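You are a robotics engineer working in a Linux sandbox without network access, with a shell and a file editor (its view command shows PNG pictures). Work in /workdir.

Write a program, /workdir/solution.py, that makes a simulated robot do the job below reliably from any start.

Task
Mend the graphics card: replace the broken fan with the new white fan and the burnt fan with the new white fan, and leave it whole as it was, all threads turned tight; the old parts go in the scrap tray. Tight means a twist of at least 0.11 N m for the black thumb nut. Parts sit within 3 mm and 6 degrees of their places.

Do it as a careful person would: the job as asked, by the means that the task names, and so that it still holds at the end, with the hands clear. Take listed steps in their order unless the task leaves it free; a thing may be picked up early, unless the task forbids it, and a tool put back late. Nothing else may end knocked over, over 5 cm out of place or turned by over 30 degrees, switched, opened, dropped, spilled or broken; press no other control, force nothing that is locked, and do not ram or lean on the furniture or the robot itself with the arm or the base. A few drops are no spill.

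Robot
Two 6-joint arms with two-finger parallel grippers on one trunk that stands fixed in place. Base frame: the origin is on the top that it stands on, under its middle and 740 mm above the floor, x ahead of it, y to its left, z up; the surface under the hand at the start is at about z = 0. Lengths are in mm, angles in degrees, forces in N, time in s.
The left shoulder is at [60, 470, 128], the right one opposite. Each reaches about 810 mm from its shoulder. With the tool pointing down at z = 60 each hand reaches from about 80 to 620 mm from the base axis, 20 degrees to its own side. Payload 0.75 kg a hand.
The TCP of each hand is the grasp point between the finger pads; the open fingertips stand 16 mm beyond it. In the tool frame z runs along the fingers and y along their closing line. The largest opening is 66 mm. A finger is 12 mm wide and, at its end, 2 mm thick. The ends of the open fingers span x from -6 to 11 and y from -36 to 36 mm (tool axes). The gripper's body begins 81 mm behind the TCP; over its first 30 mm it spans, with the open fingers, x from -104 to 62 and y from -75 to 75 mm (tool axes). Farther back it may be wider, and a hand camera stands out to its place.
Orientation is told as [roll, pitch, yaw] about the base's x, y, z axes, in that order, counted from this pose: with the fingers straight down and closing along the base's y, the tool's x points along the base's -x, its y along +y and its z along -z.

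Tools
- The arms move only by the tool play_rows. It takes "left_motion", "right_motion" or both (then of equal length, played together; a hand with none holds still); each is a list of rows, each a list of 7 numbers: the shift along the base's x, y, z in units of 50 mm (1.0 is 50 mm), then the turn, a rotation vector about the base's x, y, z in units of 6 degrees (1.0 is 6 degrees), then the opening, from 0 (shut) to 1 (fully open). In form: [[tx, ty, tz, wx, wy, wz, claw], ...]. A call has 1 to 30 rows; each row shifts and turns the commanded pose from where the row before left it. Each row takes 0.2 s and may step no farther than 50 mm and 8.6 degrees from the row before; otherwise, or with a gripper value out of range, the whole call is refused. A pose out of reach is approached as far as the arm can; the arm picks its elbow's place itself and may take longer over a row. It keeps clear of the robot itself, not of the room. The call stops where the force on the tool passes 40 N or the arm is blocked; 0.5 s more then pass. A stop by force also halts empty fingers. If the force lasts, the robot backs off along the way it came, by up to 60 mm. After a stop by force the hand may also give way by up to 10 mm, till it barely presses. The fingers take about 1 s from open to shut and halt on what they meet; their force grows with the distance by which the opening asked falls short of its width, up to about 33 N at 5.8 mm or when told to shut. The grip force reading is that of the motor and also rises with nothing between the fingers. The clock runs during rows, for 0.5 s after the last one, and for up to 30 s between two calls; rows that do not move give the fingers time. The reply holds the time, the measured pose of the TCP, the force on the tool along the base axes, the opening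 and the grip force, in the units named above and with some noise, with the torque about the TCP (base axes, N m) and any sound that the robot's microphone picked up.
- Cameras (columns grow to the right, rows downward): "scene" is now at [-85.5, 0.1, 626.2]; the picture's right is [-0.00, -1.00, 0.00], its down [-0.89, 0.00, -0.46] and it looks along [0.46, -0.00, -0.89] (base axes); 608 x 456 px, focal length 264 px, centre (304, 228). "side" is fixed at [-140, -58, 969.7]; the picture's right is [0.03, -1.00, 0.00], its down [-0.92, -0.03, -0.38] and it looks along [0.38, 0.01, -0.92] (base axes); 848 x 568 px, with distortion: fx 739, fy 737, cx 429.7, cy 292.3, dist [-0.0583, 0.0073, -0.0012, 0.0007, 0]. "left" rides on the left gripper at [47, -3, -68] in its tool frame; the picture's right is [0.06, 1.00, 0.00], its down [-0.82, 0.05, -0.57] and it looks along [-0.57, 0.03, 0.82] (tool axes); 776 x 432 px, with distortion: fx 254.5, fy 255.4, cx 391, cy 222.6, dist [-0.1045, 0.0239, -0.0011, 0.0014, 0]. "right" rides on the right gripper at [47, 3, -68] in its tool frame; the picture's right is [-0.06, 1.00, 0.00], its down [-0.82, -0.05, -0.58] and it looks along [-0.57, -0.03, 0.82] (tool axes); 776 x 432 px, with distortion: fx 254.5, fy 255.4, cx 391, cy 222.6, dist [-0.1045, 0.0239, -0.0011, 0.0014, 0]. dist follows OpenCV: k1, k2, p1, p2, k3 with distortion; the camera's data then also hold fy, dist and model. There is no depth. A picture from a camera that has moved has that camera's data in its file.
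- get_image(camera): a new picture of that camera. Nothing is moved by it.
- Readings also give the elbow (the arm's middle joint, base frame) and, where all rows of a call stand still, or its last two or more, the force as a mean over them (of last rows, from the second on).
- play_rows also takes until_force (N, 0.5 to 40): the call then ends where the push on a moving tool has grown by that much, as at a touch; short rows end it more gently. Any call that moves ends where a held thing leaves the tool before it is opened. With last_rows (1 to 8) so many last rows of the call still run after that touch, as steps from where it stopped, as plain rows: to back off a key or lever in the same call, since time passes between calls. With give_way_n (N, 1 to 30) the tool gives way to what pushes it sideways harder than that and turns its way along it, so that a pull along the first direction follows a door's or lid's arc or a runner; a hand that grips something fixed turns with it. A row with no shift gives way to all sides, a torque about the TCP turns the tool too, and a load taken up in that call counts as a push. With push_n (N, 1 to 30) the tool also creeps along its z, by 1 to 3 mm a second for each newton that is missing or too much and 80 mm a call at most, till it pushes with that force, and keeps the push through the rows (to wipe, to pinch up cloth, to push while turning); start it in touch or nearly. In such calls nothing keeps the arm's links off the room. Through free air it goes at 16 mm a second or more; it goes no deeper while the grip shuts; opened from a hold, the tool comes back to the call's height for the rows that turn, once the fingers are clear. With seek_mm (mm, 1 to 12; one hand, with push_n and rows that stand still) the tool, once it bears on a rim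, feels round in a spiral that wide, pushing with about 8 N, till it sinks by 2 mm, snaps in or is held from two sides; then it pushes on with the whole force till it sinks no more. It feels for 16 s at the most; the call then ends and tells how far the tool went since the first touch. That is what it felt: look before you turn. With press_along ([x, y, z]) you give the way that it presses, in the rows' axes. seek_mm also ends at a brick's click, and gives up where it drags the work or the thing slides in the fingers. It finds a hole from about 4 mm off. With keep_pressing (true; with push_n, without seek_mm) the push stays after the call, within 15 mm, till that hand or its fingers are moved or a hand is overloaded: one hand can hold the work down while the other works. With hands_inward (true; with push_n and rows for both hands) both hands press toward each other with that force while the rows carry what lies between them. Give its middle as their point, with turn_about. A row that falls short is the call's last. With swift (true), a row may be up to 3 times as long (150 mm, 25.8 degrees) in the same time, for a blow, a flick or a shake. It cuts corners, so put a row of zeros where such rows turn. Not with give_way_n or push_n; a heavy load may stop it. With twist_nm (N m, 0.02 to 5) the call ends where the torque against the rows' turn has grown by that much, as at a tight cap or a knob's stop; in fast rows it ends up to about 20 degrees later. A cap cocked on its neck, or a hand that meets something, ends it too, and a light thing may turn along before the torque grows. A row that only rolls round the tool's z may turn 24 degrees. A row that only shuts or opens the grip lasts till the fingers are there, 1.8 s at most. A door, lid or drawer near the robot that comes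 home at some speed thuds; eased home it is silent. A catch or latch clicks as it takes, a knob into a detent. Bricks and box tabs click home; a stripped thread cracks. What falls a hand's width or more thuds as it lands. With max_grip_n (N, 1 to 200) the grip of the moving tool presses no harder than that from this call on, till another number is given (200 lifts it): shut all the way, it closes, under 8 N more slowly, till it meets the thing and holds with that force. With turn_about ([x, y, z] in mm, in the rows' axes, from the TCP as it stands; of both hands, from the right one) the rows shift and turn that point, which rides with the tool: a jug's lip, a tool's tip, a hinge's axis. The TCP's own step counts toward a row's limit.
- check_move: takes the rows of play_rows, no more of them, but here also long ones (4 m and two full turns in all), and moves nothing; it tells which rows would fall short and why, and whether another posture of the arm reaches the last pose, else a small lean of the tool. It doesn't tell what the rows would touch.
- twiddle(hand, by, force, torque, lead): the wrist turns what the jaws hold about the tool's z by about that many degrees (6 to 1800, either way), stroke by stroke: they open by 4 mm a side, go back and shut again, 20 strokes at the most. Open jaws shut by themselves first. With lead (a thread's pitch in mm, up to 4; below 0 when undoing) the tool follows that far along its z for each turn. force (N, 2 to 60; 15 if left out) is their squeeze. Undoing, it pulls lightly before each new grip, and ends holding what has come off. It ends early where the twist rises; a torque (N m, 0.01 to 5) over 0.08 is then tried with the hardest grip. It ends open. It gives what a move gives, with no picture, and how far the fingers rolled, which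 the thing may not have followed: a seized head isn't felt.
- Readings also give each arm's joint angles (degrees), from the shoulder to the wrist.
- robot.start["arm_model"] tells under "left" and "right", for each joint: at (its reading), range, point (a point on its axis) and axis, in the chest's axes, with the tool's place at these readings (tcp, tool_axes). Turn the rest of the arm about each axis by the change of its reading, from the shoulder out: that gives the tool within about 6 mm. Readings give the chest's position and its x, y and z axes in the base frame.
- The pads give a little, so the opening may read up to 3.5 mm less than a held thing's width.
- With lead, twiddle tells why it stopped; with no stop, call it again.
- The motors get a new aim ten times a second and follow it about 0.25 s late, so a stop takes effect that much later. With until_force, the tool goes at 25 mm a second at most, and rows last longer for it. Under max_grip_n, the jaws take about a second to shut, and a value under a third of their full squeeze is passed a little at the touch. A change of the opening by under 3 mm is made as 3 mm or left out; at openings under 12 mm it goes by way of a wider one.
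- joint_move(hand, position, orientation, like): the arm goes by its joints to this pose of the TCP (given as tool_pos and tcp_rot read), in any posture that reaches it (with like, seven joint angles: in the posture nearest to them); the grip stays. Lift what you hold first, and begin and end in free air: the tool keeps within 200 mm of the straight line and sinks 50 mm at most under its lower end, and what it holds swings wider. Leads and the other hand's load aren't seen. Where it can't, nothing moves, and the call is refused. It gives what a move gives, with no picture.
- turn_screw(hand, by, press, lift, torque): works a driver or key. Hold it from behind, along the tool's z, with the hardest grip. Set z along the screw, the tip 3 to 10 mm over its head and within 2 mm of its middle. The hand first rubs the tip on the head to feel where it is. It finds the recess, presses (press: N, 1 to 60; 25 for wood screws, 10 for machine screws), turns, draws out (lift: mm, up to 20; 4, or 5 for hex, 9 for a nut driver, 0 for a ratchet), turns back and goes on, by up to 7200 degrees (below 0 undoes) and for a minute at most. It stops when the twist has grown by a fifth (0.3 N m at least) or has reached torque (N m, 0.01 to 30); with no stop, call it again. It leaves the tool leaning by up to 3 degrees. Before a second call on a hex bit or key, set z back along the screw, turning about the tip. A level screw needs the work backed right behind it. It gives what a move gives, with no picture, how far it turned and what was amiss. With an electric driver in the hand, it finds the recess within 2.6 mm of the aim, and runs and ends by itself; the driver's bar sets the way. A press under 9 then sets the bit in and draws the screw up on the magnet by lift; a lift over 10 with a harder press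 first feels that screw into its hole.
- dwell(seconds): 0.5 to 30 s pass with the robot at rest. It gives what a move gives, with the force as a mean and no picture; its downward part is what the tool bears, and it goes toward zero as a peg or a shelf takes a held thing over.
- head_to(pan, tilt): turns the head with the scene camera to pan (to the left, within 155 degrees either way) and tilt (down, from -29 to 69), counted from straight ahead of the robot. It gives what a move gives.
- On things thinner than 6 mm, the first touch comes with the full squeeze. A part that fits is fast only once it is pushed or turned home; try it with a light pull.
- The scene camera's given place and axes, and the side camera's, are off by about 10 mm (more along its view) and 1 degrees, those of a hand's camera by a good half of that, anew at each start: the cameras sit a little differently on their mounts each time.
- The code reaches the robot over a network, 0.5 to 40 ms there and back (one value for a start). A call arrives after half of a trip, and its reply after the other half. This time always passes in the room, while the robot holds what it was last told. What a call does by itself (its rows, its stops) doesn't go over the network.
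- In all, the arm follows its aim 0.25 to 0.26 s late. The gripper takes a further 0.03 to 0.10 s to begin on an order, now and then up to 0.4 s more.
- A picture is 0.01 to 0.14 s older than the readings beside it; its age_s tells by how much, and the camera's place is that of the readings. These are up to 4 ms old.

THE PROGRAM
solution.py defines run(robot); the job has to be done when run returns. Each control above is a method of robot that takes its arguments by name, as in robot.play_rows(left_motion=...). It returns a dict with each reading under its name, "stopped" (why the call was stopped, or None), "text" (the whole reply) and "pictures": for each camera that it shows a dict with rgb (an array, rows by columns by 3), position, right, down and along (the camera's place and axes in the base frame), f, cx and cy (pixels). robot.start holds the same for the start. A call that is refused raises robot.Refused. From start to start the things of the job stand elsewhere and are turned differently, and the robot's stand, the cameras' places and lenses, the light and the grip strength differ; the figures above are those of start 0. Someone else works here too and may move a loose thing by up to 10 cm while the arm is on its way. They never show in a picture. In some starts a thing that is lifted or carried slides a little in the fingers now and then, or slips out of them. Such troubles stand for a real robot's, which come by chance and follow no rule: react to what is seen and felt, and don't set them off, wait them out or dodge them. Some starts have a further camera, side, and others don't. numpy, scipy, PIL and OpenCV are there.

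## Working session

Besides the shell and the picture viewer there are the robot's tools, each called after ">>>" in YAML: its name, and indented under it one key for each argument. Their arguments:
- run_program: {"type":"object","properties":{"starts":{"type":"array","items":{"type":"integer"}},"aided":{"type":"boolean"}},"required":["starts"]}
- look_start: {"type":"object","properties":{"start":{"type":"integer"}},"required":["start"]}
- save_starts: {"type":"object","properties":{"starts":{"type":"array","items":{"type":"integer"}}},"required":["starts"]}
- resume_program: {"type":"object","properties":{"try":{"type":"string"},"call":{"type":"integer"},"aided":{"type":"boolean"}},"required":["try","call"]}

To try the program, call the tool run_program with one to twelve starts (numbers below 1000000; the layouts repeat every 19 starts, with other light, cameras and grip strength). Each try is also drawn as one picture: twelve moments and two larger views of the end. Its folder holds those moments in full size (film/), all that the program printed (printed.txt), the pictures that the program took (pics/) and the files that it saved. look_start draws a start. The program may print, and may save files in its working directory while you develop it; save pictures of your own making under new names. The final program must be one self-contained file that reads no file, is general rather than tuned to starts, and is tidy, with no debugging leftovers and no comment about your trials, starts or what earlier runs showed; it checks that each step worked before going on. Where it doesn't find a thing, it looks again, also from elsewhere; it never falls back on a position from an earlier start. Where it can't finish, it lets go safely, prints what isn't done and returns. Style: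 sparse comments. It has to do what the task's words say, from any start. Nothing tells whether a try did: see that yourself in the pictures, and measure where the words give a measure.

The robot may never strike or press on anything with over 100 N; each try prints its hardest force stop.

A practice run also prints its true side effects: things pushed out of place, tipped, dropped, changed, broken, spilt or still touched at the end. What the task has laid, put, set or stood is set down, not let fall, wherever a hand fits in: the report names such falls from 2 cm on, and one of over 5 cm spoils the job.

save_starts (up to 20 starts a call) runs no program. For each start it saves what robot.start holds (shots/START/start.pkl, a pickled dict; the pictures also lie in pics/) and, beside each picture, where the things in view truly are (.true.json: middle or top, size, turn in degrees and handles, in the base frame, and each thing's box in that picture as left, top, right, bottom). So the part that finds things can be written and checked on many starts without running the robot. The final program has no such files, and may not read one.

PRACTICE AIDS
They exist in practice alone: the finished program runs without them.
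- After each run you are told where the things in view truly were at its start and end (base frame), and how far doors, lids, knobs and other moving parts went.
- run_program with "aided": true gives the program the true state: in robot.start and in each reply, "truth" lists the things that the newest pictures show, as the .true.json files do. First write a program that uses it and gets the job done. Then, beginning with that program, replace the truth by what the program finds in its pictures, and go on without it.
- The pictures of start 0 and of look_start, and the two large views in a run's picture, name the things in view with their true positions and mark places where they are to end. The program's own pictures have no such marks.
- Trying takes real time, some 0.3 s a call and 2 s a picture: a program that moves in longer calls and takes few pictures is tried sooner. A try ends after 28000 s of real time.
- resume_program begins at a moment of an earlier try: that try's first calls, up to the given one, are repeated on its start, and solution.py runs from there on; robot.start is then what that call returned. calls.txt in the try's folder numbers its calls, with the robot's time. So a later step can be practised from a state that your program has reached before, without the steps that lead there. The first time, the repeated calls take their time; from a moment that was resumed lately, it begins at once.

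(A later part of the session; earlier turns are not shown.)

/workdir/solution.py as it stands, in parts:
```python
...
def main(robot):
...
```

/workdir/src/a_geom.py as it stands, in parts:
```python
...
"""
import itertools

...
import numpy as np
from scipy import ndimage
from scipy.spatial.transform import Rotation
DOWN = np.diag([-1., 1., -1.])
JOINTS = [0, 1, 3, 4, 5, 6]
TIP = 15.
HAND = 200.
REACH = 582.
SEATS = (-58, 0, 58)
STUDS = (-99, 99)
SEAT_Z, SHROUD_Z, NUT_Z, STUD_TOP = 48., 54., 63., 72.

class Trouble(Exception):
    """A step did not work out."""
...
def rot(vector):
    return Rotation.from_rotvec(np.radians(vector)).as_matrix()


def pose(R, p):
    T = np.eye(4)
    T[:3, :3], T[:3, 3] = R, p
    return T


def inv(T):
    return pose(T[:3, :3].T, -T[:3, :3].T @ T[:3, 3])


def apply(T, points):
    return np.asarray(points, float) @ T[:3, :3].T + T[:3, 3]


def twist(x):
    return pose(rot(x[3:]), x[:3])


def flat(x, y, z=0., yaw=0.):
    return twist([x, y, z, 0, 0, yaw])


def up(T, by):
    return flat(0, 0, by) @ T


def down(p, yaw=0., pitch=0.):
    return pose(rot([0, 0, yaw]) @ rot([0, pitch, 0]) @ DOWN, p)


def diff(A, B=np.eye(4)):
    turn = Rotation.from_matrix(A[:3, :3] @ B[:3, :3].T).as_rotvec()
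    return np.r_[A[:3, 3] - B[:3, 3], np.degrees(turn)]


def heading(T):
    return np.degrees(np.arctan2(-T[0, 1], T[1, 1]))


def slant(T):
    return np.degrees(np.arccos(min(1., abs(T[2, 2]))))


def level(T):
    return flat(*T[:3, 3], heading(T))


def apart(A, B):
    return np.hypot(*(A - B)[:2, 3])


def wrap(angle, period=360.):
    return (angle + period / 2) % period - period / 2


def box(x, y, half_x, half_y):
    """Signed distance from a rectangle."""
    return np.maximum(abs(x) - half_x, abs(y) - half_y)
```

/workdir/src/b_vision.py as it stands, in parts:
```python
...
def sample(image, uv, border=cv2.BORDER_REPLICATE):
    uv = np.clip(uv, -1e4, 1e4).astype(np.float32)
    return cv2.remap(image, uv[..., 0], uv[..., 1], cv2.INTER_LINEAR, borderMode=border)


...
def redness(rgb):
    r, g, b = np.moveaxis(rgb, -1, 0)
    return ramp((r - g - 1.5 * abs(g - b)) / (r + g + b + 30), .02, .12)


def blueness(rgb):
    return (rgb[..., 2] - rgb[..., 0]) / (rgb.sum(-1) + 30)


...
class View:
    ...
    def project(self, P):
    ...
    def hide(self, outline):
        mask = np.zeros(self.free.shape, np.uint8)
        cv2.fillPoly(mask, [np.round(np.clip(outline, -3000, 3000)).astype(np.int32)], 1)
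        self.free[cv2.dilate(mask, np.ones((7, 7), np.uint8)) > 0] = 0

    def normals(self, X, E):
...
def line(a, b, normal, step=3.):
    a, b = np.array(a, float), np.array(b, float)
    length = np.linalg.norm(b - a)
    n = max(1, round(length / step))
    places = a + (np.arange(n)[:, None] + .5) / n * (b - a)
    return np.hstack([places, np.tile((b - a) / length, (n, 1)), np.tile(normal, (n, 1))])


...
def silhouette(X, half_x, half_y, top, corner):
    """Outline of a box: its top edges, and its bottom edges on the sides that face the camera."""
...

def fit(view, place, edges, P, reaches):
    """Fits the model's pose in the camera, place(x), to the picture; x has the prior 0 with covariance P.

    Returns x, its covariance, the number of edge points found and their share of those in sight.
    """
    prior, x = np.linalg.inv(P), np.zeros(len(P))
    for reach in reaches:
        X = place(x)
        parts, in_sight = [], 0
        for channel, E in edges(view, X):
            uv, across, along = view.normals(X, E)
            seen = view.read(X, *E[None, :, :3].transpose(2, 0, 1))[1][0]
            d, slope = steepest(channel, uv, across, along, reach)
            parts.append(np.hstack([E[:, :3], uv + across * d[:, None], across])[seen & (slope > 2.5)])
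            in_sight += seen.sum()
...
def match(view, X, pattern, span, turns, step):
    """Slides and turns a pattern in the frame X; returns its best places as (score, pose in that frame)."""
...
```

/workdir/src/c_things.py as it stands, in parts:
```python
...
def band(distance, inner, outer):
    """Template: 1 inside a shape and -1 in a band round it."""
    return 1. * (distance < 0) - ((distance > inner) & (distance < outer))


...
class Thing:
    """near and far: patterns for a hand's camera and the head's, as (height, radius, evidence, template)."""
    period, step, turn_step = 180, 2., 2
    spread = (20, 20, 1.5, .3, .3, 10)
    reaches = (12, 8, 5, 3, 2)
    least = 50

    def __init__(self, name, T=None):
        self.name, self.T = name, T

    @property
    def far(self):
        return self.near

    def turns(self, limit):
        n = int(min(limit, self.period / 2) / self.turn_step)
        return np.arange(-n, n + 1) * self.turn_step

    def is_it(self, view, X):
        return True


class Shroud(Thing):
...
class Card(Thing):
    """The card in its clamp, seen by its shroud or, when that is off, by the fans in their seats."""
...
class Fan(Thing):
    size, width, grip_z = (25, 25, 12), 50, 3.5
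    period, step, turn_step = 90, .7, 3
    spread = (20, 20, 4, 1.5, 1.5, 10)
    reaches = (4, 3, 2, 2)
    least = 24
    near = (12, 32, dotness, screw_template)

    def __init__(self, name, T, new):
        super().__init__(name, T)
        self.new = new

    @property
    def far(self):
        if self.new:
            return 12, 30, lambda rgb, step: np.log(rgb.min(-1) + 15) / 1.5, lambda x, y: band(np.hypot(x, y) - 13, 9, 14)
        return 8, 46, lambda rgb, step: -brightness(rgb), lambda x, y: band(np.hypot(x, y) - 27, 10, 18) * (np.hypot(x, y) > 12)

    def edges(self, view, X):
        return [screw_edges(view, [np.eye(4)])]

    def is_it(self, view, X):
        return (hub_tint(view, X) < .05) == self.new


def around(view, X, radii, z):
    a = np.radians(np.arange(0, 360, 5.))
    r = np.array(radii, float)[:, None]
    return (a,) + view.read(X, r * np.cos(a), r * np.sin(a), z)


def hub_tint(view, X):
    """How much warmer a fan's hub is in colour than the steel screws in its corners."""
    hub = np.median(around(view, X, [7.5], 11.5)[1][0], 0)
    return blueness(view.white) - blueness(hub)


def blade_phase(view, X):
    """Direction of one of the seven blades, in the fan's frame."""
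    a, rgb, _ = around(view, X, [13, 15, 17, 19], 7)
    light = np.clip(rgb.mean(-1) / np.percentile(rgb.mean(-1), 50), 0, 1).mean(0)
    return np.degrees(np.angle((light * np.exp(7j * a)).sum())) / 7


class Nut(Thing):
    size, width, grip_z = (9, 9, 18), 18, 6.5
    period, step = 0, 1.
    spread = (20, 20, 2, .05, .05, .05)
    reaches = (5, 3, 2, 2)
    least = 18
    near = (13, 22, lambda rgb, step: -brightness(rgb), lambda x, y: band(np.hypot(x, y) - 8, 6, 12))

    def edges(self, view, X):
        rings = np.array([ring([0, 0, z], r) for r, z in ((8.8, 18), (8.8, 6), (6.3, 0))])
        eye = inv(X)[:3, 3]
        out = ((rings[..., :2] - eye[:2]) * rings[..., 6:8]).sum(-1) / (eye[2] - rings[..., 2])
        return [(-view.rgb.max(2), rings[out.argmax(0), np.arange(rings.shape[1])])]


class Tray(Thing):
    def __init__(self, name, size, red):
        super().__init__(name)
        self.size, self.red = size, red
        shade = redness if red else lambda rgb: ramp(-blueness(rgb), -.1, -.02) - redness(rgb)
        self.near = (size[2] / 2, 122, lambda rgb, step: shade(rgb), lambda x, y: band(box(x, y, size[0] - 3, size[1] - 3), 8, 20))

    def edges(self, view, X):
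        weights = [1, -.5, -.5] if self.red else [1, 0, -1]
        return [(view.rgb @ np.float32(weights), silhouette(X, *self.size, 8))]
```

```bash
cd /workdir && python3 - <<'EOF'
import re
s=open('src/b_vision.py').read()
s=s.replace('def fit(view, place, edges, P, reaches):','def fit(view, place, edges, P, reaches, x):')
s=s.replace('''    """Fits the model's pose in the camera, place(x), to the picture; x has the prior 0 with covariance P.
''','''    """Fits the model's pose in the camera, place(x), to the picture from x on; the prior is 0 with covariance P.
''')
s=s.replace("    prior, x = np.linalg.inv(P), np.zeros(len(P))\n","    prior = np.linalg.inv(P)\n")
open('src/b_vision.py','w').write(s)
s=open('src/c_things.py').read()
s=s.replace('''
    def is_it(self, view, X):
        return True
''','')
s=s.replace('''
    def is_it(self, view, X):
        return (hub_tint(view, X) < .05) == self.new
''','')
a=s.index('def hub_tint'); b=s.index('def blade_phase')
s=s[:a]+'''def hub_colour(view, X):
    return np.median(around(view, X, [7.5], 11.5)[1][0], 0)


'''+s[b:]
open('src/c_things.py','w').write(s)
s=open('src/a_geom.py').read()
s=s.replace("REACH = 582.\n","REACH = 582.\nTRAVEL_Z = 130.\n")
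open('src/a_geom.py','w').write(s)
EOF
cat > src/d_arm.py <<'EOF'
# ---------------------------------------------------------------- the arms

def finger_edges(width):
    E = np.vstack([line([8.54, 2.16, 14], [15.74, 18, -22], [1, 0, .5], 1.6),
                   line([6.5, .04, 15.12], [.5, -.06, 14.9], [0, -.2, 1], .75),
                   line([-2.23, .15, 13], [-23.28, 6.02, -45], [-1, 0, 0], 2)])
    E[:, 1] += width / 2
    return np.vstack([E, E * np.tile([1, -1, 1], 3)])


def camera_mount(view, given, width):
    """The hand camera's true pose in the tool's frame, from the fingers in its picture."""
    E, light = finger_edges(width), view.rgb.max(2)
    soft = cv2.GaussianBlur(np.clip(light, 40, 100), (0, 0), 2)
    across = view.normals(inv(given), E)[1]
    shifts = np.array(list(itertools.product(range(-12, 13), range(-12, 13), range(-20, 21, 2))))
    uv = view.project(apply(inv(given), E[:, :3]) - shifts[:, None])
    best = shifts[(sample(soft, uv + 3 * across) - sample(soft, uv - 3 * across)).mean(1).argmax()]
    x, _, _, share = fit(view, lambda x: inv(given @ twist(x)), lambda *_: [(-light, E)],
                         np.diag([6, 6, 10, .75, .75, .75]) ** 2, (6, 3, 2, 2), np.r_[best, 0, 0, 0])
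    return given @ twist(x), share


def polyline(points):
    return np.vstack([np.linspace(a, b, 8) for a, b in zip(points, points[1:])])


class Chain:
    """An arm's kinematics."""

    def __init__(self, start, hand):
        model, chest = start['arm_model'][hand], np.array(start['chest position'])
        self.zero = np.array(model['at'])[JOINTS]
        self.points = np.array(model['point'])[JOINTS] + chest
        self.axes = np.array(model['axis'])[JOINTS]
        self.axes /= np.linalg.norm(self.axes, axis=1)[:, None]
        self.tool = pose(Rotation.from_matrix(np.array(model['tool_axes']).T).as_matrix(), model['tcp'] + chest)

    def links(self, q):
        turns = [pose(R, p - R @ p) for p, R in zip(self.points, rot(self.axes * (q - self.zero)[:, None]))]
        return np.array(list(itertools.accumulate(turns, np.matmul)))

    def fk(self, q):
        return self.links(q)[-1] @ self.tool

    def jacobian(self, q, ahead=0.):
        links = self.links(q)
        axes = np.einsum('nij,nj->ni', links[:, :3, :3], self.axes)
        points = np.einsum('nij,nj->ni', links[:, :3, :3], self.points) + links[:, :3, 3]
        point = apply(links[-1] @ self.tool, [0, 0, ahead])
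        return np.vstack([np.radians(np.cross(axes, point - points)).T, axes.T])

    def ik(self, T, q):
        for _ in range(60):
            step = np.linalg.solve(self.jacobian(q), diff(T, self.fk(q)))
            q = q + step / max(1, abs(step).max() / 12)
            if abs(step).max() < 1e-3:
                return q
        raise Trouble('a pose is out of reach')


class Arm:
    """Moves one arm in true poses.

    The joints' offsets from their readings are estimated from the pictures, together with the pose of the
    thing looked at. Their sag and friction are learned as the arm moves, and the aim leads them by that much.
    """
    FRICTION = np.array([.36, .68, .35, .06, .06, .4])
    SCATTER = np.array([.1, .12, .18, .08, .08, .15])

    def __init__(self, robot, hand):
        self.robot, self.hand = robot, hand
        self.chain = Chain(robot.start, hand)
        self.shoulder = self.chain.points[1]
        self.read(robot.start)
        self.command, self.aim, self.opening = self.reading, self.q, 1.
        self.drag = np.c_[np.zeros(6), self.FRICTION]
        self.drag_P = np.array([np.diag(s) ** 2 for s in zip([.15, .4, .3, .1, .1, .15], [.1, .2, .1, 0, 0, .12])])
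        self.offsets, self.q_seen = np.zeros(6), self.q
        self.P = np.diag([1, 1.5, 1.5, 2.5, 2.5, 3] + [0] * 6) ** 2
        self.subject = self.held = self.hold = self.view = None
        self.in_step = False
        self.given_mount = self.mount = inv(self.reading) @ View(robot.start['pictures'][hand]).T
        self.clockwise = -np.sign(self.chain.jacobian(self.q)[5, 5])

    def read(self, reply):
        self.position, self.angles = reply[self.hand + '_tool_pos'], reply[self.hand + '_tcp_rot']
        self.joints = reply[self.hand + '_joint angles']
        self.reading = pose(Rotation.from_euler('xyz', self.angles, degrees=True).as_matrix() @ DOWN, self.position)
        self.q = self.chain.ik(self.reading, np.array(self.joints)[JOINTS])
        self.width = reply[self.hand + '_grip_width']
        self.torque = -np.dot(reply[self.hand + '_moment'], self.reading[:3, 2])
        self.r = reply  #dev

    def at(self):
        return self.chain.fk(self.q + self.offsets)

    # Reach

    def stretch(self, T):
        return np.linalg.norm(apply(T, [0, 0, -HAND]) - self.shoulder)

    def outward(self, T):
        way = (T[:3, 3] - self.shoulder) * [1, 1, 0]
        return way / np.linalg.norm(way)

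    def bearing(self, T):
        return np.degrees(np.arctan2(*self.outward(T)[1::-1]))

    def handy_yaw(self, T, period):
        """Of the frame's like turns, the one that twists the wrist least."""
        twisted = heading(T) - self.bearing(T)
        return wrap(twisted, period) - twisted

    def within_reach(self, T):
        axis = np.cross(self.outward(T), [0, 0, 1])
        leaned = (pose(rot(axis * angle) @ T[:3, :3], T[:3, 3]) for angle in range(60))
        return next((L for L in leaned if self.stretch(L) <= REACH + 4), T)

    # Commands

    def sync(self):
        """Makes the commanded pose known again, as it is not at first or after a stop."""
        self.command, self.aim = self.reading, self.q
        self.read(self.robot.joint_move(hand=self.hand, position=self.position, orientation=self.angles, like=self.joints))
        self.in_step = True

    def play(self, aims, opening=None):
        self.opening = self.opening if opening is None else opening
        rows, start = [], self.q
        for aim in aims:
            step = diff(self.chain.fk(aim), self.command)
            most = 8.2 if (aim - self.aim)[:5].any() else 23.6
            n = int(max(np.linalg.norm(step[:3]) / 48, np.linalg.norm(step[3:]) / most)) + 1
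            rows += [(step / n / [50, 50, 50, 6, 6, 6]).tolist() + [float(self.opening)]] * n
            self.command, self.aim = self.chain.fk(aim), aim
        stopped = None
        while rows and not stopped:
            reply = self.robot.play_rows(**{self.hand + '_motion': rows[:30]})
            self.read(reply)
            rows, stopped = rows[30:], reply['stopped']
            dev_reply(self, reply)  #dev
        self.drag_P[:, 0, 0] += (.006 * abs(self.q - start)[:5].max()) ** 2
        if stopped:
            self.command, self.aim, self.in_step = self.reading, self.q, False
        if self.held and self.width < self.held.width - 5:
            lost, self.held = self.held, None
            lost.T = level(self.at() @ self.hold)
            lost.fallen = True
            raise Trouble(f'the {lost.name} slipped out of the fingers')
        if stopped:
            raise Trouble(stopped)

    def lead(self, q, way=0):
        sag = self.chain.jacobian(q)[2] * [0, .11, .14, 0, 0, 0]
        return sag + self.drag[:, 0] + way * self.drag[:, 1]

    def learn(self, way):
        miss = self.aim - self.q - self.lead(self.q, way)
        if not self.in_step or abs(miss).max() > 2:
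            return
        for j in np.flatnonzero(abs(way) > .99):
            h, P = np.array([1, way[j]]), self.drag_P[j]
            P[0, 0] += (.3 * self.SCATTER[j]) ** 2
            gain = P @ h / (h @ P @ h + self.SCATTER[j] ** 2)
            self.drag[j] += gain * miss[j]
            P -= np.outer(gain, h @ P)

    def grip(self, opening):
        self.play([self.aim], opening)

    def relax(self):
        self.play([self.q + self.lead(self.q)])

    def roll(self, by):
        self.play([self.aim + [0, 0, 0, 0, 0, by * self.clockwise]])

    def roll_to(self, angle):
        self.roll(angle - self.aim[5] * self.clockwise)

    def move(self, *goals, step=35., opening=None):
        """Straight lines through free air; the last joint takes its own way so that it stays in range."""
        q, aims, arm = self.q + self.offsets, [], np.array([1, 1, 1, 1, 1, 0])
        for goal in goals:
            end = self.chain.ik(goal, q)
            end[5] = np.clip(wrap(end[5]), -172, 172)
            start, spin = self.chain.fk(q * arm), np.array([q[5], end[5]])
            d = diff(self.chain.fk(end * arm), start)
            turn = d[3:] + [0, 0, self.clockwise * (spin[0] - spin[1])]
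            n = int(max(np.linalg.norm(d[:3]) / step, np.linalg.norm(turn) / 7.5)) + 1
            for s in np.arange(1, n + 1) / n:
                p = self.chain.ik(pose(rot(d[3:] * s) @ start[:3, :3], start[:3, 3] + d[:3] * s), q * arm)
                p[5] += spin @ [1 - s, s]
                way, q = np.clip((p - q) / .05, -1, 1), p
                aims.append(q - self.offsets + self.lead(q - self.offsets, way))
        self.play(aims + aims[-1:], opening)
        self.learn(way)

    def travel(self, T, opening=None):
        here, goals = self.at(), [T]
        if apart(here, T) > 25 or np.linalg.norm(diff(here, T)[3:]) > 20:
            goals = [up(P, TRAVEL_Z - P[2, 3]) for P in (here, T) if P[2, 3] < TRAVEL_Z] + goals
        self.move(*map(self.within_reach, goals), opening=opening)

    # Fine moves

    def nudge(self, dq, rows=2):
        way = np.sign(dq) * (abs(dq) > [.01, .01, .01, .02, .02, .15])
        half = self.drag[:, 1] / 2
        resting = np.clip(self.aim - self.q - self.lead(self.q), -half, half) * (way == 0)
        base = self.q + self.lead(self.q + dq, way) + resting
        self.play([base + dq * s for s in (np.linspace(0, 1, rows) if rows > 2 else (1, 1))])
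        return way

    def settle(self, T, side=.6, height=1., tilt=1., yaw=.5):
        """Brings the fingertips to the pose, leaving as many of the sticky joints alone as it can."""
        weights, tips = np.array([20, 20, 1 / height, 1 / tilt, 1 / tilt, 10]), flat(0, 0, TIP)
        for attempt in range(10):
            miss, J = diff(T @ tips, self.at() @ tips), self.chain.jacobian(self.q + self.offsets, TIP)
            for large in ([], [1], [0], [2], [0, 1], [1, 2], [0, 2], [0, 1, 2]):
                used, dq = large + [3, 4, 5], np.zeros(6)
                dq[used] = np.linalg.lstsq(weights[:, None] * J[:, used], weights * miss, rcond=None)[0]
                left = miss - J @ dq
                if abs(left[2]) < height and np.hypot(*left[3:5]) < tilt and np.hypot(*left[:2]) < .1:
                    break
            if not large and np.hypot(*miss[:2]) < side and abs(miss[5]) < yaw:
                break
            if abs(dq).max() > 4:
                self.move(T, step=15)
            else:
                self.learn(self.nudge(dq))
        dev('   settle', attempt, -diff(T @ tips, self.at() @ tips))  #dev
        if np.linalg.norm(diff(T @ tips, self.at() @ tips)[:3]) > 4:
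            raise Trouble('the hand does not get to its place')

    def plumb(self, q):
        """Joint step that lowers the fingertips straight by 1 mm, with the shoulder and the wrist alone."""
        dq, used = np.zeros(6), [1, 3, 4, 5]
        dq[used] = np.linalg.solve(self.chain.jacobian(q, TIP)[np.ix_([0, 1, 2, 5], used)], [0, 0, -1, 0])
        return dq

    def above(self, T, by):
        """The pose from which sinking by that much leads to T."""
        q = self.chain.ik(T, self.q)
        return self.chain.fk(q - by * self.plumb(q - by / 2 * self.plumb(q)))

    def sink(self, by):
        """Returns the share of the way that the hand went."""
        q, before = self.q + self.offsets, apply(self.at(), [0, 0, TIP])[2]
        self.nudge(by * self.plumb(q + by / 2 * self.plumb(q)), 2 + int(abs(by) / 3))
        return (before - apply(self.at(), [0, 0, TIP])[2]) / by

    def give(self):
        """The way down that one degree of the shoulder makes: a measure for light pushes."""
        return 1 / abs(self.plumb(self.q)[1])

    def touch_down(self, limit):
        floor = self.at()[2, 3] - limit
        while self.sink(self.give()) > .65:
            if self.at()[2, 3] < floor:
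                raise Trouble('nothing bears the part')

    def lean(self, shift, press, turn=0.):
        """The wrist urges the fingertips sideways while the shoulder bears down."""
        J, dq = self.chain.jacobian(self.q + self.offsets, TIP), np.zeros(6)
        dq[1] = -press / J[2, 1]
        dq[3:] = np.linalg.solve(J[[0, 1, 5], 3:], [shift[0], shift[1], turn])
        way = np.sign(dq) * [0, 1, 0, 1, 1, turn != 0] + [0, 0, .4 * np.sign(dq[1]), 0, 0, 0]
        self.play(np.linspace(self.aim, self.q + self.lead(self.q, way) + dq, 4)[1:])

    def lift(self, by):
        goal = self.at()[2, 3] + by
        for _ in range(5):
            if self.at()[2, 3] < goal - 3:
                self.sink(self.at()[2, 3] - goal)

    # Holding

    def grasp(self, thing, grip):
        """Shuts the fingers on a thing; grip is the pose meant for the tool in the thing's frame."""
        self.grip(0)
        self.subject = None
        if abs(self.width + 1.5 - thing.width) > 2.5:
            raise Trouble(f'the fingers did not close on the {thing.name}')
        self.held, self.hold = thing, twist(diff(inv(self.at()) @ thing.T @ grip) * [1, 0, 1, 0, 1, 0]) @ inv(grip)

    def release(self, room):
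        self.relax()
        thing, self.held, self.subject = self.held, None, None
        thing.T = self.at() @ self.hold
        self.grip(min(1, (thing.width + room) / 66))

    def carried(self):
        return self.at() @ self.hold

    # Seeing

    def snap(self):
        picture = self.robot.get_image(camera=self.hand)['pictures'][self.hand]
        dev_picture(self, picture)  #dev
        return View(picture)

    def picture(self, with_load=False):
        view, to_camera = self.snap(), inv(self.mount)
        rim = polyline(np.array([[-30, 8, -62], [-1.5, 0, 15], [8.4, 0, 15.2], [8.4, 1.8, 15.2], [18.5, 24, -36],
                                 [22, 45, -45], [20, 70, -60]]) + [0, self.width / 2, 0])
        for side in (1, -1):
            uv = view.project(apply(to_camera, rim * [1, side, 1]))
            far = uv[-1, 0] + side * 600
            view.hide(np.vstack([uv, [far, uv[-1, 1]], [far, 900], [uv[0, 0], 900]]))
        if self.held and not with_load:
            loop = polyline(np.array([[1, 1, 0], [1, -1, 0], [-1, -1, 0], [-1, 1, 0], [1, 1, 0]]))
            corners = np.vstack([loop, loop + [0, 0, 1]]) * self.held.size
            view.hide(cv2.convexHull(view.project(apply(to_camera @ self.hold, corners)).astype(np.float32))[:, 0])
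        return view

    def calibrate(self):
        self.mount, share = camera_mount(self.snap(), self.given_mount, self.width)
        dev('   mount', self.hand, diff(inv(self.given_mount) @ self.mount), share)  #dev
        return share > .6

    def seen(self, T):
        return inv(self.at() @ self.mount) @ T

    def look(self, thing, span=40, turn=25, allowed=lambda T: True):
        """Finds a thing near its last known place, and corrects its pose and the joints' offsets."""
        self.view = view = self.picture()
        drift = np.array([.06, .06, .06, .15, .15, .05]) + np.array([1, 1, 1, 1, 1, .1]) * .01 * abs(self.q - self.q_seen)[:5].max()
        found = match(view, self.seen(thing.T), thing.near, span, thing.turns(turn), thing.step)
        for score, D in [item for item in found if item[0] > .45 and allowed(thing.T @ item[1])][:3]:
            T, x = thing.T, np.r_[np.zeros(6), diff(D)]
            P = self.P + np.diag(np.r_[drift, .1, .1, 0, 0, 0, .02]) ** 2
            if thing is not self.subject or np.hypot(*x[6:8]) > 8 or abs(x[11]) > 5:
                T, x = level(T @ D), np.zeros(12)
                P = linalg.block_diag(P[:6, :6], np.diag(thing.spread) ** 2)
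            x, P, count, share = fit(view, lambda x: inv(self.chain.fk(self.q + self.offsets + x[:6]) @ self.mount) @ T @ twist(x[6:]),
                                     thing.edges, P, thing.reaches, x)
            dev_look(self, thing, score, D, count, share, x, T @ twist(x[6:]))  #dev
            if count >= thing.least and share > .7:
                self.offsets, thing.T = self.offsets + x[:6], T @ twist(x[6:])
                self.P, self.subject, self.q_seen = P, thing, self.q
                return True
        dev('   NOT SEEN', thing.name, [(round(s, 2), diff(D)[[0, 1, 5]]) for s, D in found[:3]])  #dev
        return False

    def inspect(self):
        """Measures how the held thing sits in the fingers."""
        thing, view = self.held, self.picture(with_load=True)
        starts = [np.array([dx, 0, dz, 0, 0, 0.]) for dx in (0, -3, 3) for dz in (0, 4)]
        fits = [fit(view, lambda x: inv(self.mount) @ flat(0, 0, 10) @ twist(x) @ flat(0, 0, -10) @ self.hold, thing.edges,
                    np.diag(thing.play) ** 2, thing.reaches_held, x) for x in starts]
        x, _, count, share = max(fits, key=lambda result: result[2] * result[3] - np.linalg.norm(result[0]))
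        dev('   inspect', thing.name, x, count, round(share, 2))  #dev
        if count >= thing.least_held and share > .6:
            self.hold = flat(0, 0, 10) @ twist(x) @ flat(0, 0, -10) @ self.hold
        return count >= thing.least_held and share > .6


EOF
sed -i 's/^from scipy import ndimage/from scipy import linalg, ndimage/' src/a_geom.py
python3 - <<'EOF'
s=open('/workdir/src/c_things.py').read()
s=s.replace("""    least = 50

    def __init__(self, name, T=None):
        self.name, self.T = name, T
""","""    least = 50
    play, reaches_held, least_held = (3, .5, 3, .7, 5, .7), (10, 6, 3, 2), 40

    def __init__(self, name, T=None):
        self.name, self.T, self.fallen = name, T, False
""")
s=s.replace("""    least = 24
""","""    least = 24
    reaches_held, least_held = (8, 5, 3, 2), 18
""")
s=s.replace("""    least = 18
""","""    least = 18
    play, reaches_held, least_held = (2, .3, 2, .3, .5, .3), (8, 5, 3, 2), 8
""")
open('/workdir/src/c_things.py','w').write(s)
EOF
```

```text
(no output)
```

```bash
cd /workdir && python3 - <<'EOF'
s=open('src/d_arm.py').read()
s=s.replace("""        self.play([self.aim + [0, 0, 0, 0, 0, by * self.clockwise]])
""","""        self.play(np.linspace(self.aim, self.aim + [0, 0, 0, 0, 0, by * self.clockwise], int(abs(by) / 23.5) + 2)[1:])
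""")
open('src/d_arm.py','w').write(s)
s=open('src/c_things.py').read()
s=s.replace("""    def __init__(self, name, T=None):
        self.name, self.T, self.fallen = name, T, False
""","""    pad, room = 3, 14

    def __init__(self, name, T=None, seat=None):
        self.name, self.T, self.seat, self.fallen = name, T, seat, False
""").replace("""40

    pad, room""","""40
    pad, room""")
s=s.replace("""        return np.arange(-n, n + 1) * self.turn_step
""","""        return np.arange(-n, n + 1) * self.turn_step

    def grip(self, yaw, pitch=0):
        \"\"\"The tool's pose in the thing's frame when it holds the thing.\"\"\"
        return down([0, 0, self.grip_z + abs(pitch) / 25], yaw, pitch) @ flat(-self.pad, 0, -TIP)
""")
s=s.replace("""    def __init__(self, name, T, new):
        super().__init__(name, T)
        self.new = new
""","""    def __init__(self, name, new, seat=None):
        super().__init__(name, seat=seat)
        self.new = new
""")
s=s.replace("""    period, step = 0, 1.
""","""    period, step, pad, room = 0, 1., 0, 13
""")
a=s.index('class Tray')
s=s[:a]+'''class Tray(Thing):
    size = (85, 55, 28)
    near = (14, 122, lambda rgb, step: redness(rgb), lambda x, y: band(box(x, y, 82, 52), 8, 20))

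    def edges(self, view, X):
        return [(view.rgb @ np.float32([1, -.5, -.5]), silhouette(X, *self.size, 8))]


'''
open('src/c_things.py','w').write(s)
EOF
cat > src/e_job.py <<'EOF'
# ---------------------------------------------------------------- the job

class Job:
    def __init__(self, robot):
        self.robot = robot
        self.arms = [Arm(robot, 'left'), Arm(robot, 'right')]
        self.card, self.tray = Card(), Tray('scrap tray')
        self.shroud = Shroud('shroud', seat=flat(0, 0, SHROUD_Z))
        self.nuts = {x: Nut('thumb nut', seat=flat(x, 0, NUT_Z)) for x in STUDS}
        self.old, self.new, self.spots, self.slots = {}, {}, {}, [-38, 38]
        self.busy = None

    # Moving about

    def park(self, arm):
        arm.travel(down([300, np.sign(arm.shoulder[1]) * 440, 240]))

    def use(self, arm):
        if self.busy and self.busy is not arm:
            self.park(self.busy)
        self.busy = arm
        return arm

    def nearest(self, T):
        return min(self.arms, key=lambda arm: np.linalg.norm(T[:3, 3] - arm.shoulder))

    def holder(self, part):
        return next((arm for arm in self.arms if arm.held is part), None)

    def place_of(self, part):
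        return level(part.T) if part.seat is None else level(self.card.T) @ part.seat

    def back_off(self, arm):
        if not arm.held and arm.opening < .1:
            arm.grip(min(1, (arm.width + 14) / 66))
        arm.move(arm.within_reach(up(arm.at(), max(TRAVEL_Z - arm.at()[2, 3], 5))), step=10)
        if not arm.in_step:
            arm.sync()

    def attempt(self, step, *args):
        for tries_left in range(5, -1, -1):
            try:
                dev('STEP', step.__name__, *[a for a in args if np.isscalar(a)], 't', self.arms[0].r['time_s'], self.arms[1].r['time_s'])  #dev
                dev_state(self, step.__name__, args)  #dev
                return step(*args)
            except (Trouble, self.robot.Refused) as trouble:
                print(f'{step.__name__}: {trouble}')
                if self.busy:
                    with contextlib.suppress(Trouble, self.robot.Refused):
                        self.back_off(self.busy)
                if not tries_left:
                    raise Trouble(trouble)

    # Finding things

    def overview(self, turn=0):
        """A picture of the bench from the head, which looks from elsewhere at each turn."""
        self.use(None)
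        if turn % 4 == 3 and 'side' in self.robot.start['pictures']:
            return View(self.robot.get_image(camera='side')['pictures']['side'])
        self.robot.head_to(pan=(0, 20, -20, 0)[turn % 4], tilt=(63, 60, 60, 68)[turn % 4])
        picture = self.robot.get_image(camera='scene')['pictures']['scene']
        dev_picture(None, picture)  #dev
        return View(picture)

    def taken(self, thing, T):
        """Whether a like thing is known to be at that place."""
        parts = [*self.nuts.values(), *self.old.values(), *self.new.values()]
        places = [self.place_of(part) for part in parts if type(part) is type(thing) and part is not thing and part.T is not None]
        if isinstance(thing, Fan):
            places += [self.card.T @ seat for seat in self.card.fans.values()]
        if isinstance(thing, Tray):
            places += [self.card.T, self.place_of(self.shroud)]
        return any(apart(T, place) < 1.6 * thing.size[1] for place in places)

    def candidates(self, thing, view, camera, centre, span):
        """Places on the bench that look like the thing from afar, the likeliest first."""
        step = max(1.5, min(4, thing.size[1] / 10))
        found = match(view, inv(camera) @ centre, thing.far, span, thing.turns(50), step)
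        found = [(score - apart(D, np.eye(4)) / 1500, centre @ D) for score, D in found if score > .4]
        return [T for _, T in sorted(found, key=lambda item: -item[0]) if -120 < T[0, 3] < 420 and not self.taken(thing, T)]

    def search(self, arm, thing, turn, tried):
        centre = level(thing.T)
        if turn % 2:
            view = self.overview(turn // 2)
            found = self.candidates(thing, view, view.T, centre, 200 + 60 * turn)
        else:
            self.use(arm).travel(down(centre[:3, 3] * [1, 1, 0] + [0, 0, 250] + 50 * arm.outward(centre), arm.bearing(centre) + 25 * turn))
            found = self.candidates(thing, arm.picture(), arm.at() @ arm.mount, centre, 160)
        thing.T = next((T for T in found if all(apart(T, P) > 25 for P in tried)), thing.T)

    def sight(self, arm, thing, stand, opening=None, span=40):
        """Takes the hand to a stand, given in the thing's frame, till it sees the thing from there."""
        tried = []
        for _ in range(10):
            self.use(arm).travel(level(thing.T) @ stand, opening)
            if not arm.look(thing, span, allowed=lambda T: not self.taken(thing, T)):
                if span < 40 or len(tried) > 5:
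                    break
                tried.append(thing.T)
                self.search(arm, thing, len(tried) - 1, tried)
            elif apart(arm.at(), thing.T @ stand) < 15:
                return
        raise Trouble(f'the {thing.name} is not to be seen')

    def sight_card(self, arm, x, side=0., z=135.):
        """Looks at the card along its length, with the place x in the clear part of the picture."""
        yaw = arm.handy_yaw(self.card.T, 180)
        self.sight(arm, self.card, flat(x, side, 0, yaw) @ down([12, 0, z]), None if arm.held else 1)

    def locate(self, arm, part, stand, opening, span=40):
        if part.seat is None:
            self.sight(arm, part, stand, opening, span)
        else:
            self.sight(arm, self.card, part.seat @ stand, opening, span)
            part.T = self.card.T @ part.seat

    def free_side(self):
        return 1 if self.card.T[0, 3] < 200 else -1

    # Getting ready

    def wake(self, arm):
        arm.sync()
        arm.move(arm.within_reach(up(arm.at(), 20)), opening=1)
        self.park(arm)
        for yaw in (30, -30, 60):
            if arm.calibrate():
                return
            arm.roll(yaw)
        raise Trouble('the fingers are not to be seen')

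    def survey(self):
        bench = flat(200, 0, 0, -90)
        for turn in range(4):
            view = self.overview(turn)
            for thing in (self.card, self.tray):
                thing.T = next(iter(self.candidates(thing, view, view.T, bench, 560)), None)
                if thing.T is None:
                    break
            else:
                self.view, self.card_in_view = view, self.card.T
                return
        raise Trouble('the card and the scrap tray are not to be seen')

    def study_card(self, arm):
        """Views from several sides tell the joints' offsets."""
        toward = -np.sign(arm.outward(self.card.T) @ self.card.T[:3, 0])
        for x, side, z in ((20, 0, 200), (90, 0, 150), (-30, 45 * self.free_side(), 125), (50, 0, 130)):
            self.sight_card(arm, x * toward, side, z)
        hubs = {x: hub_colour(arm.view, arm.seen(self.card.T @ seat)) for x, seat in self.card.fans.items()}
        burnt = min(hubs, key=lambda x: hubs[x].sum())
        broken = min(set(hubs) - {burnt}, key=lambda x: blueness(hubs[x]))
        dev('   hubs', hubs, broken, burnt)  #dev
        self.old = {x: Fan(name, False, flat(x, 0, SEAT_Z)) for x, name in ((broken, 'broken fan'), (burnt, 'burnt fan'))}

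    def choose_spots(self):
        """Clear places on the bench for the shroud and the nuts."""
        x, y = np.meshgrid(np.arange(-120, 420, 4.), np.arange(-560, 560, 4.), indexing='ij')
        shift = flat(*(self.card_in_view - self.card.T)[:2, 3])
        rgb, seen = self.view.read(inv(self.view.T) @ shift, x, y, 0)
        blue = blueness(cv2.GaussianBlur(rgb, (0, 0), .7))
        clear = seen & (blue > .4 * np.percentile(blue, 70))
        points = np.stack([x, y, 0 * x], -1)

        def block(T, size):
            clear[box(*np.moveaxis(apply(inv(T), points)[..., :2], -1, 0), *size[:2]) < 0] = False

        block(self.card.T, self.card.size)
        for part in (self.shroud, *self.nuts.values()):
            source = self.place_of(part)
            arm = self.nearest(source)
            room = 4 * ndimage.distance_transform_edt(np.pad(clear, 1))[1:-1, 1:-1]
            radius = np.hypot(x - arm.shoulder[0], y - arm.shoulder[1])
            fair = (radius > 220) & (radius < 500) & (np.hypot(x, y) > 150) & (x < self.card.T[0, 3])
            options = []
            for yaw in range(-90, 90, 10):
                along = rot([0, 0, yaw])[:2, 0] * (part.size[0] - part.size[1]) / 4
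                margin = np.min([ndimage.shift(room, s * along, order=1) for s in np.linspace(-1, 1, 7)], 0) - part.size[1]
                merit = np.minimum(margin, 45) - np.hypot(x - source[0, 3], y - source[1, 3]) / 25 - 1000 * ~fair
                i = np.unravel_index(merit.argmax(), merit.shape)
                options.append((merit[i], margin[i], flat(x[i], y[i], 0, yaw)))
            _, margin, spot = max(options, key=lambda option: option[0])
            dev('   spot', part.name, arm.hand, margin, spot[:2, 3], heading(spot))  #dev
            if margin < 10:
                raise Trouble(f'there is no room for the {part.name}')
            self.spots[part] = spot
            block(spot, part.size)

    # Picking up and setting down

    def least_pitch(self, arm, part, yaw, places):
        for pitch in sorted(range(-40, 41), key=abs):
            if all(arm.stretch(up(T @ part.grip(yaw, pitch), 12)) < REACH for T in places):
                return pitch
        return 90

    def opening_for(self, part):
        return min(1, (part.width + part.room) / 66)

    def come_over(self, arm, part, yaw):
        if part.seat is not None:
            self.sight_card(arm, np.clip(part.seat[0, 3], -72, 72) if self.card.covered else 0)
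        else:
            self.sight(arm, part, flat(0, 0, 0, yaw) @ down([10, 0, 115]), 1)

    def close_in(self, arm, part, grip):
        """Brings the open fingers round a part."""
        hover = part.size[2] - part.grip_z + 6
        self.locate(arm, part, up(grip, hover + 12), self.opening_for(part), 12)
        goal = level(part.T) @ grip
        arm.settle(arm.above(goal, hover), side=1, height=2)
        if arm.sink(hover) < .6:
            raise Trouble(f'the fingers meet something beside the {part.name}')
        arm.settle(goal)

    def pick(self, arm, part, grip):
        self.close_in(arm, part, grip)
        arm.grasp(part, grip)
        part.seat = None
        arm.lift(20)

    def put(self, arm, T):
        part = arm.held
        T = T @ flat(0, 0, 0, arm.handy_yaw(T @ inv(arm.hold), part.period or 1))
        arm.travel(up(T @ inv(arm.hold), 50))
        arm.inspect()
        arm.move(arm.above(T @ inv(arm.hold), 10), step=12)
        arm.touch_down(25)
        dev('   put', part.name, diff(arm.carried(), T))  #dev
        if arm.carried()[2, 3] > T[2, 3] + 7:
            raise Trouble(f'something lies under the {part.name}')
        arm.release(part.room - 4)
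        part.T = flat(*part.T[:2, 3], T[2, 3], heading(part.T))
        arm.lift(20)

    # Taking apart

    def on_nut(self, arm, x):
        here = self.card.T @ flat(x, 0)
        return down(apply(here, [0, 0, 75.5 + TIP]), heading(arm.at()))

    def reach_nut(self, arm, x, angle):
        self.sight_card(arm, np.sign(x) * 72, z=150)
        self.sight_card(arm, np.sign(x) * 72, z=115)
        arm.move(up(self.on_nut(arm, x), 20), opening=.45)
        arm.roll_to(angle)
        arm.settle(arm.above(self.on_nut(arm, x), 12), side=1, height=2)
        arm.sink(12)

    def pinch_nut(self, arm, x, angle):
        if not arm.opening:
            arm.relax()
            arm.grip(.45)
        arm.roll_to(angle)
        arm.settle(self.on_nut(arm, x))
        arm.grip(0)
        arm.subject = None
        if abs(arm.width + 1.5 - Nut.width) > 2.5:
            raise Trouble('the fingers did not close on the thumb nut')

    def comes_off(self, arm):
        free = arm.sink(-5) > .6
        if not free:
            arm.relax()
        return free

    def unscrew(self, arm, x):
        nut = self.nuts[x]
        self.reach_nut(arm, x, 150)
        for _ in range(14):
            self.pinch_nut(arm, x, 150)
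            arm.roll(-300)
            nut.turned += 300
            hold = inv(arm.at()) @ self.card.T @ flat(x, 0, THREAD_Z)
            if nut.turned > 1500 and self.comes_off(arm):
                arm.held, arm.hold, nut.seat = nut, pose(DOWN, hold[:3, 3] * [1, 0, 1]), None
                return arm.lift(15)
        raise Trouble('the thumb nut does not come off')

    def take_off_nut(self, x):
        nut = self.nuts[x]
        arm = self.use(self.nearest(self.card.T @ flat(x, 0)))
        if nut.seat is not None:
            self.unscrew(arm, x)
        if arm.held:
            self.put(arm, self.spots[nut])

    def take_off_shroud(self):
        arm, shroud = self.use(self.nearest(self.card.T)), self.shroud
        if not arm.held:
            yaw = arm.handy_yaw(self.place_of(shroud), 180)
            self.come_over(arm, shroud, yaw)
            self.pick(arm, shroud, shroud.grip(yaw))
        self.card.covered = False
        self.put(arm, self.spots[shroud])

    def scrap_fan(self, x):
        fan = self.old[x]
        if not self.holder(fan):
            options = []
            for arm, slot in itertools.product(self.arms, self.slots):
                source, target = self.place_of(fan), self.tray.T @ flat(slot, 0, 4)
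                yaw = arm.handy_yaw(source, 180)
                target = target @ flat(0, 0, 0, arm.handy_yaw(target, 180) - yaw)
                options.append((self.least_pitch(arm, fan, yaw, [source, target]), arm, yaw, slot))
            pitch, arm, yaw, self.slot = min(options, key=lambda option: abs(option[0]))
            dev('   plan', arm.hand, pitch, self.slot)  #dev
            self.come_over(arm, fan, yaw)
            self.pick(arm, fan, fan.grip(yaw, pitch))
            self.card.fans.pop(x, None)
        arm = self.holder(fan)
        yaw = arm.handy_yaw(self.tray.T, 180)
        self.sight(arm, self.tray, flat(0, 60 * -np.sign(self.tray.T[0, 1]), 0, yaw) @ down([0, 0, 150]))
        target = self.tray.T @ flat(self.slot, 0, 4)
        self.put(arm, target @ flat(0, 0, 0, arm.handy_yaw(target @ inv(arm.hold), 180)), turn=False)
        self.slots.remove(self.slot)

    # Putting together

    def find_spare(self, fan):
        for turn in range(4):
            view = self.overview(turn)
            found = self.candidates(fan, view, view.T, flat(220, 300, 4, -90), 400)
            found = [T for T in found if box(*apply(inv(self.card.T), T[:3, 3])[:2], *self.card.size[:2]) > 0]
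            if found:
                fan.T = max(found[:3 - len(self.new)], key=lambda T: apart(T, self.card.T))
                return
        raise Trouble('no new fan is to be seen')

    def pick_spare(self, fan, seat):
        arm = self.nearest(fan.T)
        self.come_over(arm, fan, arm.handy_yaw(fan.T, 90))
        turns = [flat(0, 0, 0, angle) for angle in (0, 90, 180, -90)]
        phases = [abs(blade_phase(arm.view, arm.seen(fan.T @ turn))) for turn in turns]
        dev('   phases', np.round(phases, 1))  #dev
        fan.T, arm.subject = fan.T @ turns[np.argmin(phases)], None
        target = self.card.T @ seat
        yaw = arm.handy_yaw(target, 180)
        pitch = self.least_pitch(arm, fan, yaw, [fan.T, target])
        dev('   plan', arm.hand, pitch, heading(fan.T))  #dev
        self.pick(arm, fan, fan.grip(yaw, pitch))

    def height_over(self, arm, T):
        miss = diff(inv(T) @ arm.carried())
        dev('   over', miss)  #dev
        return miss[2]

    def ease_fan_in(self, arm, seat):
        """One corner goes into its bracket first and guides the rest."""
        corner = np.sign(arm.outward(seat) @ seat[:3, :2])
        tilted = seat @ twist([*-corner, 7.5, -2 * corner[1], 2 * corner[0], 0])
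        arm.travel(up(tilted @ inv(arm.hold), 15))
        arm.inspect()
        arm.settle(tilted @ inv(arm.hold), height=1.2, tilt=.6, yaw=.3)
        arm.sink(self.height_over(arm, seat) - 2.5)
        way = seat[:3, :2] @ corner
        arm.lean(3 * way, 2.5)
        for _ in range(3):
            arm.lean(1.5 * way, 4)
            if self.height_over(arm, seat) < 1.8:
                return
        arm.relax()
        arm.lift(12)
        raise Trouble('the fan does not go into its seat')

    def fit_fan(self, x):
        seat = flat(x, 0, SEAT_Z)
        fan = self.new.setdefault(x, Fan('new fan', True))
        if fan.T is None:
            self.find_spare(fan)
        if not self.holder(fan):
            self.pick_spare(fan, seat)
        arm = self.holder(fan)
        self.sight_card(arm, -x / 4, 70 * self.free_side(), 135)
        self.sight_card(arm, 0, 62 * self.free_side(), 110)
        self.ease_fan_in(arm, self.card.T @ seat)
        arm.release(12)
        arm.lift(20)
        self.sight_card(arm, 0, z=125)
        fan.T = self.card.T @ seat
        if not arm.look(fan, 12):
            raise Trouble('the new fan is not to be seen in its seat')
        miss = diff(inv(self.card.T @ seat) @ fan.T)
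        dev('   fan miss', miss)  #dev
        if np.hypot(*miss[:2]) > 1.5 or miss[2] > 1.5 or np.linalg.norm(miss[3:]) > 3:
            raise Trouble('the new fan does not lie in its seat')
        fan.seat = self.card.fans[x] = seat @ twist(np.clip(miss, -.5, .5) * [1, 1, 0, 0, 0, 1])

    def put_on_shroud(self):
        arm, shroud = self.use(self.nearest(self.card.T)), self.shroud
        if not arm.held:
            yaw = arm.handy_yaw(self.card.T, 180)
            self.come_over(arm, shroud, yaw)
            self.pick(arm, shroud, shroud.grip(yaw))
        for x in (-50, 50, 0):
            self.sight_card(arm, x, 82 * self.free_side(), 120)
        seat = self.card.T @ flat(0, 0, SHROUD_Z)
        arm.move(up(seat @ inv(arm.hold), 32))
        arm.inspect()
        arm.settle(arm.above(seat @ inv(arm.hold), 19), tilt=.6, yaw=.2)
        self.height_over(arm, seat)  #dev
        arm.sink(9)
        self.height_over(arm, seat)  #dev
        arm.touch_down(25)
        if self.height_over(arm, seat) > 2.5:
            arm.relax()
            arm.lift(20)
            raise Trouble('the shroud does not go over the studs')
        arm.release(8)
        arm.lift(20)
        self.card.covered, shroud.seat = True, flat(0, 0, SHROUD_Z)

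    def start_nut(self, arm, x):
        nut = self.nuts[x]
        if not arm.held:
            yaw = arm.handy_yaw(nut.T, 1)
            self.come_over(arm, nut, yaw)
            self.pick(arm, nut, nut.grip(yaw))
        self.sight_card(arm, np.sign(x) * 72, z=150)
        self.sight_card(arm, np.sign(x) * 72, z=115)
        start = self.card.T @ flat(x, 0, THREAD_Z)
        start = start @ flat(0, 0, 0, heading(arm.carried()) - heading(start))
        arm.move(up(start @ inv(arm.hold), 14))
        arm.inspect()
        arm.settle(arm.above(start @ inv(arm.hold), 7), side=.45, tilt=.7, yaw=2)
        self.height_over(arm, start)  #dev
        arm.touch_down(14)
        self.height_over(arm, start)  #dev
        arm.roll_to(-150)
        self.height_over(arm, start)  #dev
        arm.roll(300)
        self.height_over(arm, start)  #dev
        if self.comes_off(arm):
            raise Trouble('the thumb nut does not take the thread')
        arm.held, nut.seat, nut.turned = None, flat(x, 0, NUT_Z), 300

    def tighten(self, arm, x):
        """Whole strokes at first, then short steps with the twist read after each."""
        nut, idle, firm = self.nuts[x], [], 0
        while nut.turned < 3600:
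            self.pinch_nut(arm, x, -150)
            stroke, extra = 0, .1 * firm
            while stroke < 285:
                by = 300 if nut.turned < 1400 else 5 if extra > .08 else 20
                arm.roll(by)
                stroke, nut.turned = stroke + by, nut.turned + by
                idle.append(arm.torque)
                extra = arm.torque - np.median(idle)
                firm = firm + 1 if extra > .12 else 0
                if extra > .07: dev('   twist', nut.turned, round(extra, 2), round(np.median(idle), 2))  #dev
                if firm > 4 or firm > 1 and extra > .2:
                    return
        raise Trouble('the thumb nut does not get tight')

    def put_on_nut(self, x):
        arm = self.use(self.nearest(self.card.T @ flat(x, 0)))
        if self.nuts[x].seat is None:
            self.start_nut(arm, x)
        else:
            self.reach_nut(arm, x, -150)
        self.tighten(arm, x)
        arm.relax()
        arm.grip(.45)
        arm.lift(20)

    def mend(self):
        for arm in self.arms:
            self.attempt(self.wake, arm)
        self.attempt(self.survey)
        for arm in sorted(self.arms, key=lambda arm: arm is self.nearest(self.card.T @ flat(STUDS[0], 0))):
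            self.attempt(self.study_card, arm)
        self.attempt(self.choose_spots)
        for x in STUDS:
            self.attempt(self.take_off_nut, x)
        self.attempt(self.take_off_shroud)
        for x in self.old:
            self.attempt(self.scrap_fan, x)
            self.attempt(self.fit_fan, x)
        self.attempt(self.put_on_shroud)
        for x in STUDS:
            self.attempt(self.put_on_nut, x)
        self.use(None)


def run(robot):
    Job(robot).mend()
EOF
python3 - <<'EOF'
s=open('/workdir/src/e_job.py').read()
s=s.replace("""    def put(self, arm, T):
        part = arm.held
        T = T @ flat(0, 0, 0, arm.handy_yaw(T @ inv(arm.hold), part.period or 1))
""","""    def put(self, arm, T, period=180):
        part = arm.held
        T = T @ flat(0, 0, 0, arm.handy_yaw(T @ inv(arm.hold), period))
""")
s=s.replace("""        target = self.tray.T @ flat(self.slot, 0, 4)
        self.put(arm, target @ flat(0, 0, 0, arm.handy_yaw(target @ inv(arm.hold), 180)), turn=False)
""","""        self.put(arm, self.tray.T @ flat(self.slot, 0, 4))
""")
s=s.replace("self.put(arm, self.spots[nut])","self.put(arm, self.spots[nut], 1)")
open('/workdir/src/e_job.py','w').write(s)
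s=open('/workdir/src/a_geom.py').read()
s=s.replace("NUT_Z, STUD_TOP = 48., 54., 63., 72.","NUT_Z, THREAD_Z = 48., 54., 63., 68.4").replace("import itertools","import contextlib\nimport itertools")
open('/workdir/src/a_geom.py','w').write(s)
s=open('/workdir/src/c_things.py').read()
s=s.replace("period, step, pad, room = 0, 1., 0, 13\n","period, step, pad, room = 0, 1., 0, 13\n    turned = 0\n")
open('/workdir/src/c_things.py','w').write(s)
EOF
cat > src/y_dev.py <<'EOF'


import pickle, traceback, time
np.set_printoptions(precision=2, suppress=True, linewidth=200)
LOG, STATES, COUNT, LAST = [], [], [0], {}
def dev(*a): print(*a)
def truth_of(r):
    t = r.get('truth'); t = t['things'] if isinstance(t, dict) else t
    return t or []
def dev_reply(arm, r):
    extra = [l for l in r['text'].split('\n') if not l.startswith(('left', 'right', 'chest', 'head', 'time_s'))]
    if extra: print('   TEXT', r['time_s'], ' | '.join(extra)[:300])
    f = np.linalg.norm(r[arm.hand + '_ft_force'])
    if f > 22: print('   FORCE', r['time_s'], r[arm.hand + '_ft_force'])
    LAST['truth'] = truth_of(r)
def dev_picture(arm, picture):
    e = dict(call=COUNT[0], pic=dict(picture), truth=LAST.get('truth'))
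    if arm: e.update(h=arm.hand, q=arm.q.copy(), w=arm.width, M=arm.mount, at=arm.at(), held=arm.held and arm.held.name, hold=arm.hold, off=arm.offsets.copy())
    LOG.append(e)
def dev_look(arm, thing, score, D, count, share, x, T):
    LOG[-1].update(thing=thing.name, T=T, at=arm.chain.fk(arm.q + arm.offsets + x[:6]))
    print('   look #%d %s %s s=%.2f' % (len(LOG) - 1, arm.hand, thing.name, score), diff(D)[[0, 1, 5]], count, '%.2f' % share, 'off', arm.offsets + x[:6], 'T', np.r_[T[:3, 3], heading(T), slant(T)])
class Counting:
    def __init__(s, robot): s._r = robot; s.start = robot.start; s.Refused = robot.Refused
    def __getattr__(s, k):
        f = getattr(s._r, k)
        def g(**kw):
            r = f(**kw); COUNT[0] += 1; return r
        return g
class P_(pickle.Pickler):
    def persistent_id(s, o):
        if isinstance(o, Counting): return 'robot'
        if isinstance(o, View): return 'view'
        if isinstance(o, type) and o.__name__ in ('Job', 'Arm', 'Chain', 'Card', 'Shroud', 'Fan', 'Nut', 'Tray'): return o.__name__
def dev_state(job, name, args):
    import io
    for a in job.arms: a.r = {k: v for k, v in a.r.items() if k != 'pictures'}
    b = io.BytesIO(); P_(b).dump((job, name, args)); STATES.append((COUNT[0], name, b.getvalue())); print('   call', COUNT[0])
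def dev_load(robot, run_name, call):
    import io, glob
    class U(pickle.Unpickler):
        def persistent_load(s, k): return robot if k == 'robot' else None if k == 'view' else globals()[k]
    d = glob.glob('/workdir/runs/%s*' % run_name)[0]
    blob = [b for c, n, b in pickle.load(open(d + '/states.pkl', 'rb')) if c == call][-1]
    COUNT[0] = call
    return U(io.BytesIO(blob)).load()
_run = run
def run(robot):
    robot = Counting(robot)
    try:
        if 'main' in globals(): main(robot)
        else: _run(robot)
    except Exception: print(traceback.format_exc())
    finally:
        for e in LOG: e['pic']['rgb'] = cv2.imencode('.png', np.asarray(e['pic']['rgb']))[1]
        pickle.dump(LOG, open('log.pkl', 'wb')); pickle.dump(STATES, open('states.pkl', 'wb'))
EOF
cat > build.py <<'EOF'
import sys, glob
mode = sys.argv[1] if len(sys.argv) > 1 else 'dev'
s = ''.join(open(f).read() for f in sorted(glob.glob('/workdir/src/[a-x]_*.py')))
if mode == 'final': s = ''.join(l for l in s.splitlines(True) if not l.rstrip().endswith('#dev'))
else:
    s += open('/workdir/src/y_dev.py').read()
    if mode != 'dev': s += open(mode).read()
open('/workdir/solution.py', 'w').write(s); compile(s, 's', 'exec')
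EOF
python3 build.py && df -h /workdir | tail -1
```

```text
/dev/vda        252G  1.8G   80G   3% /
```

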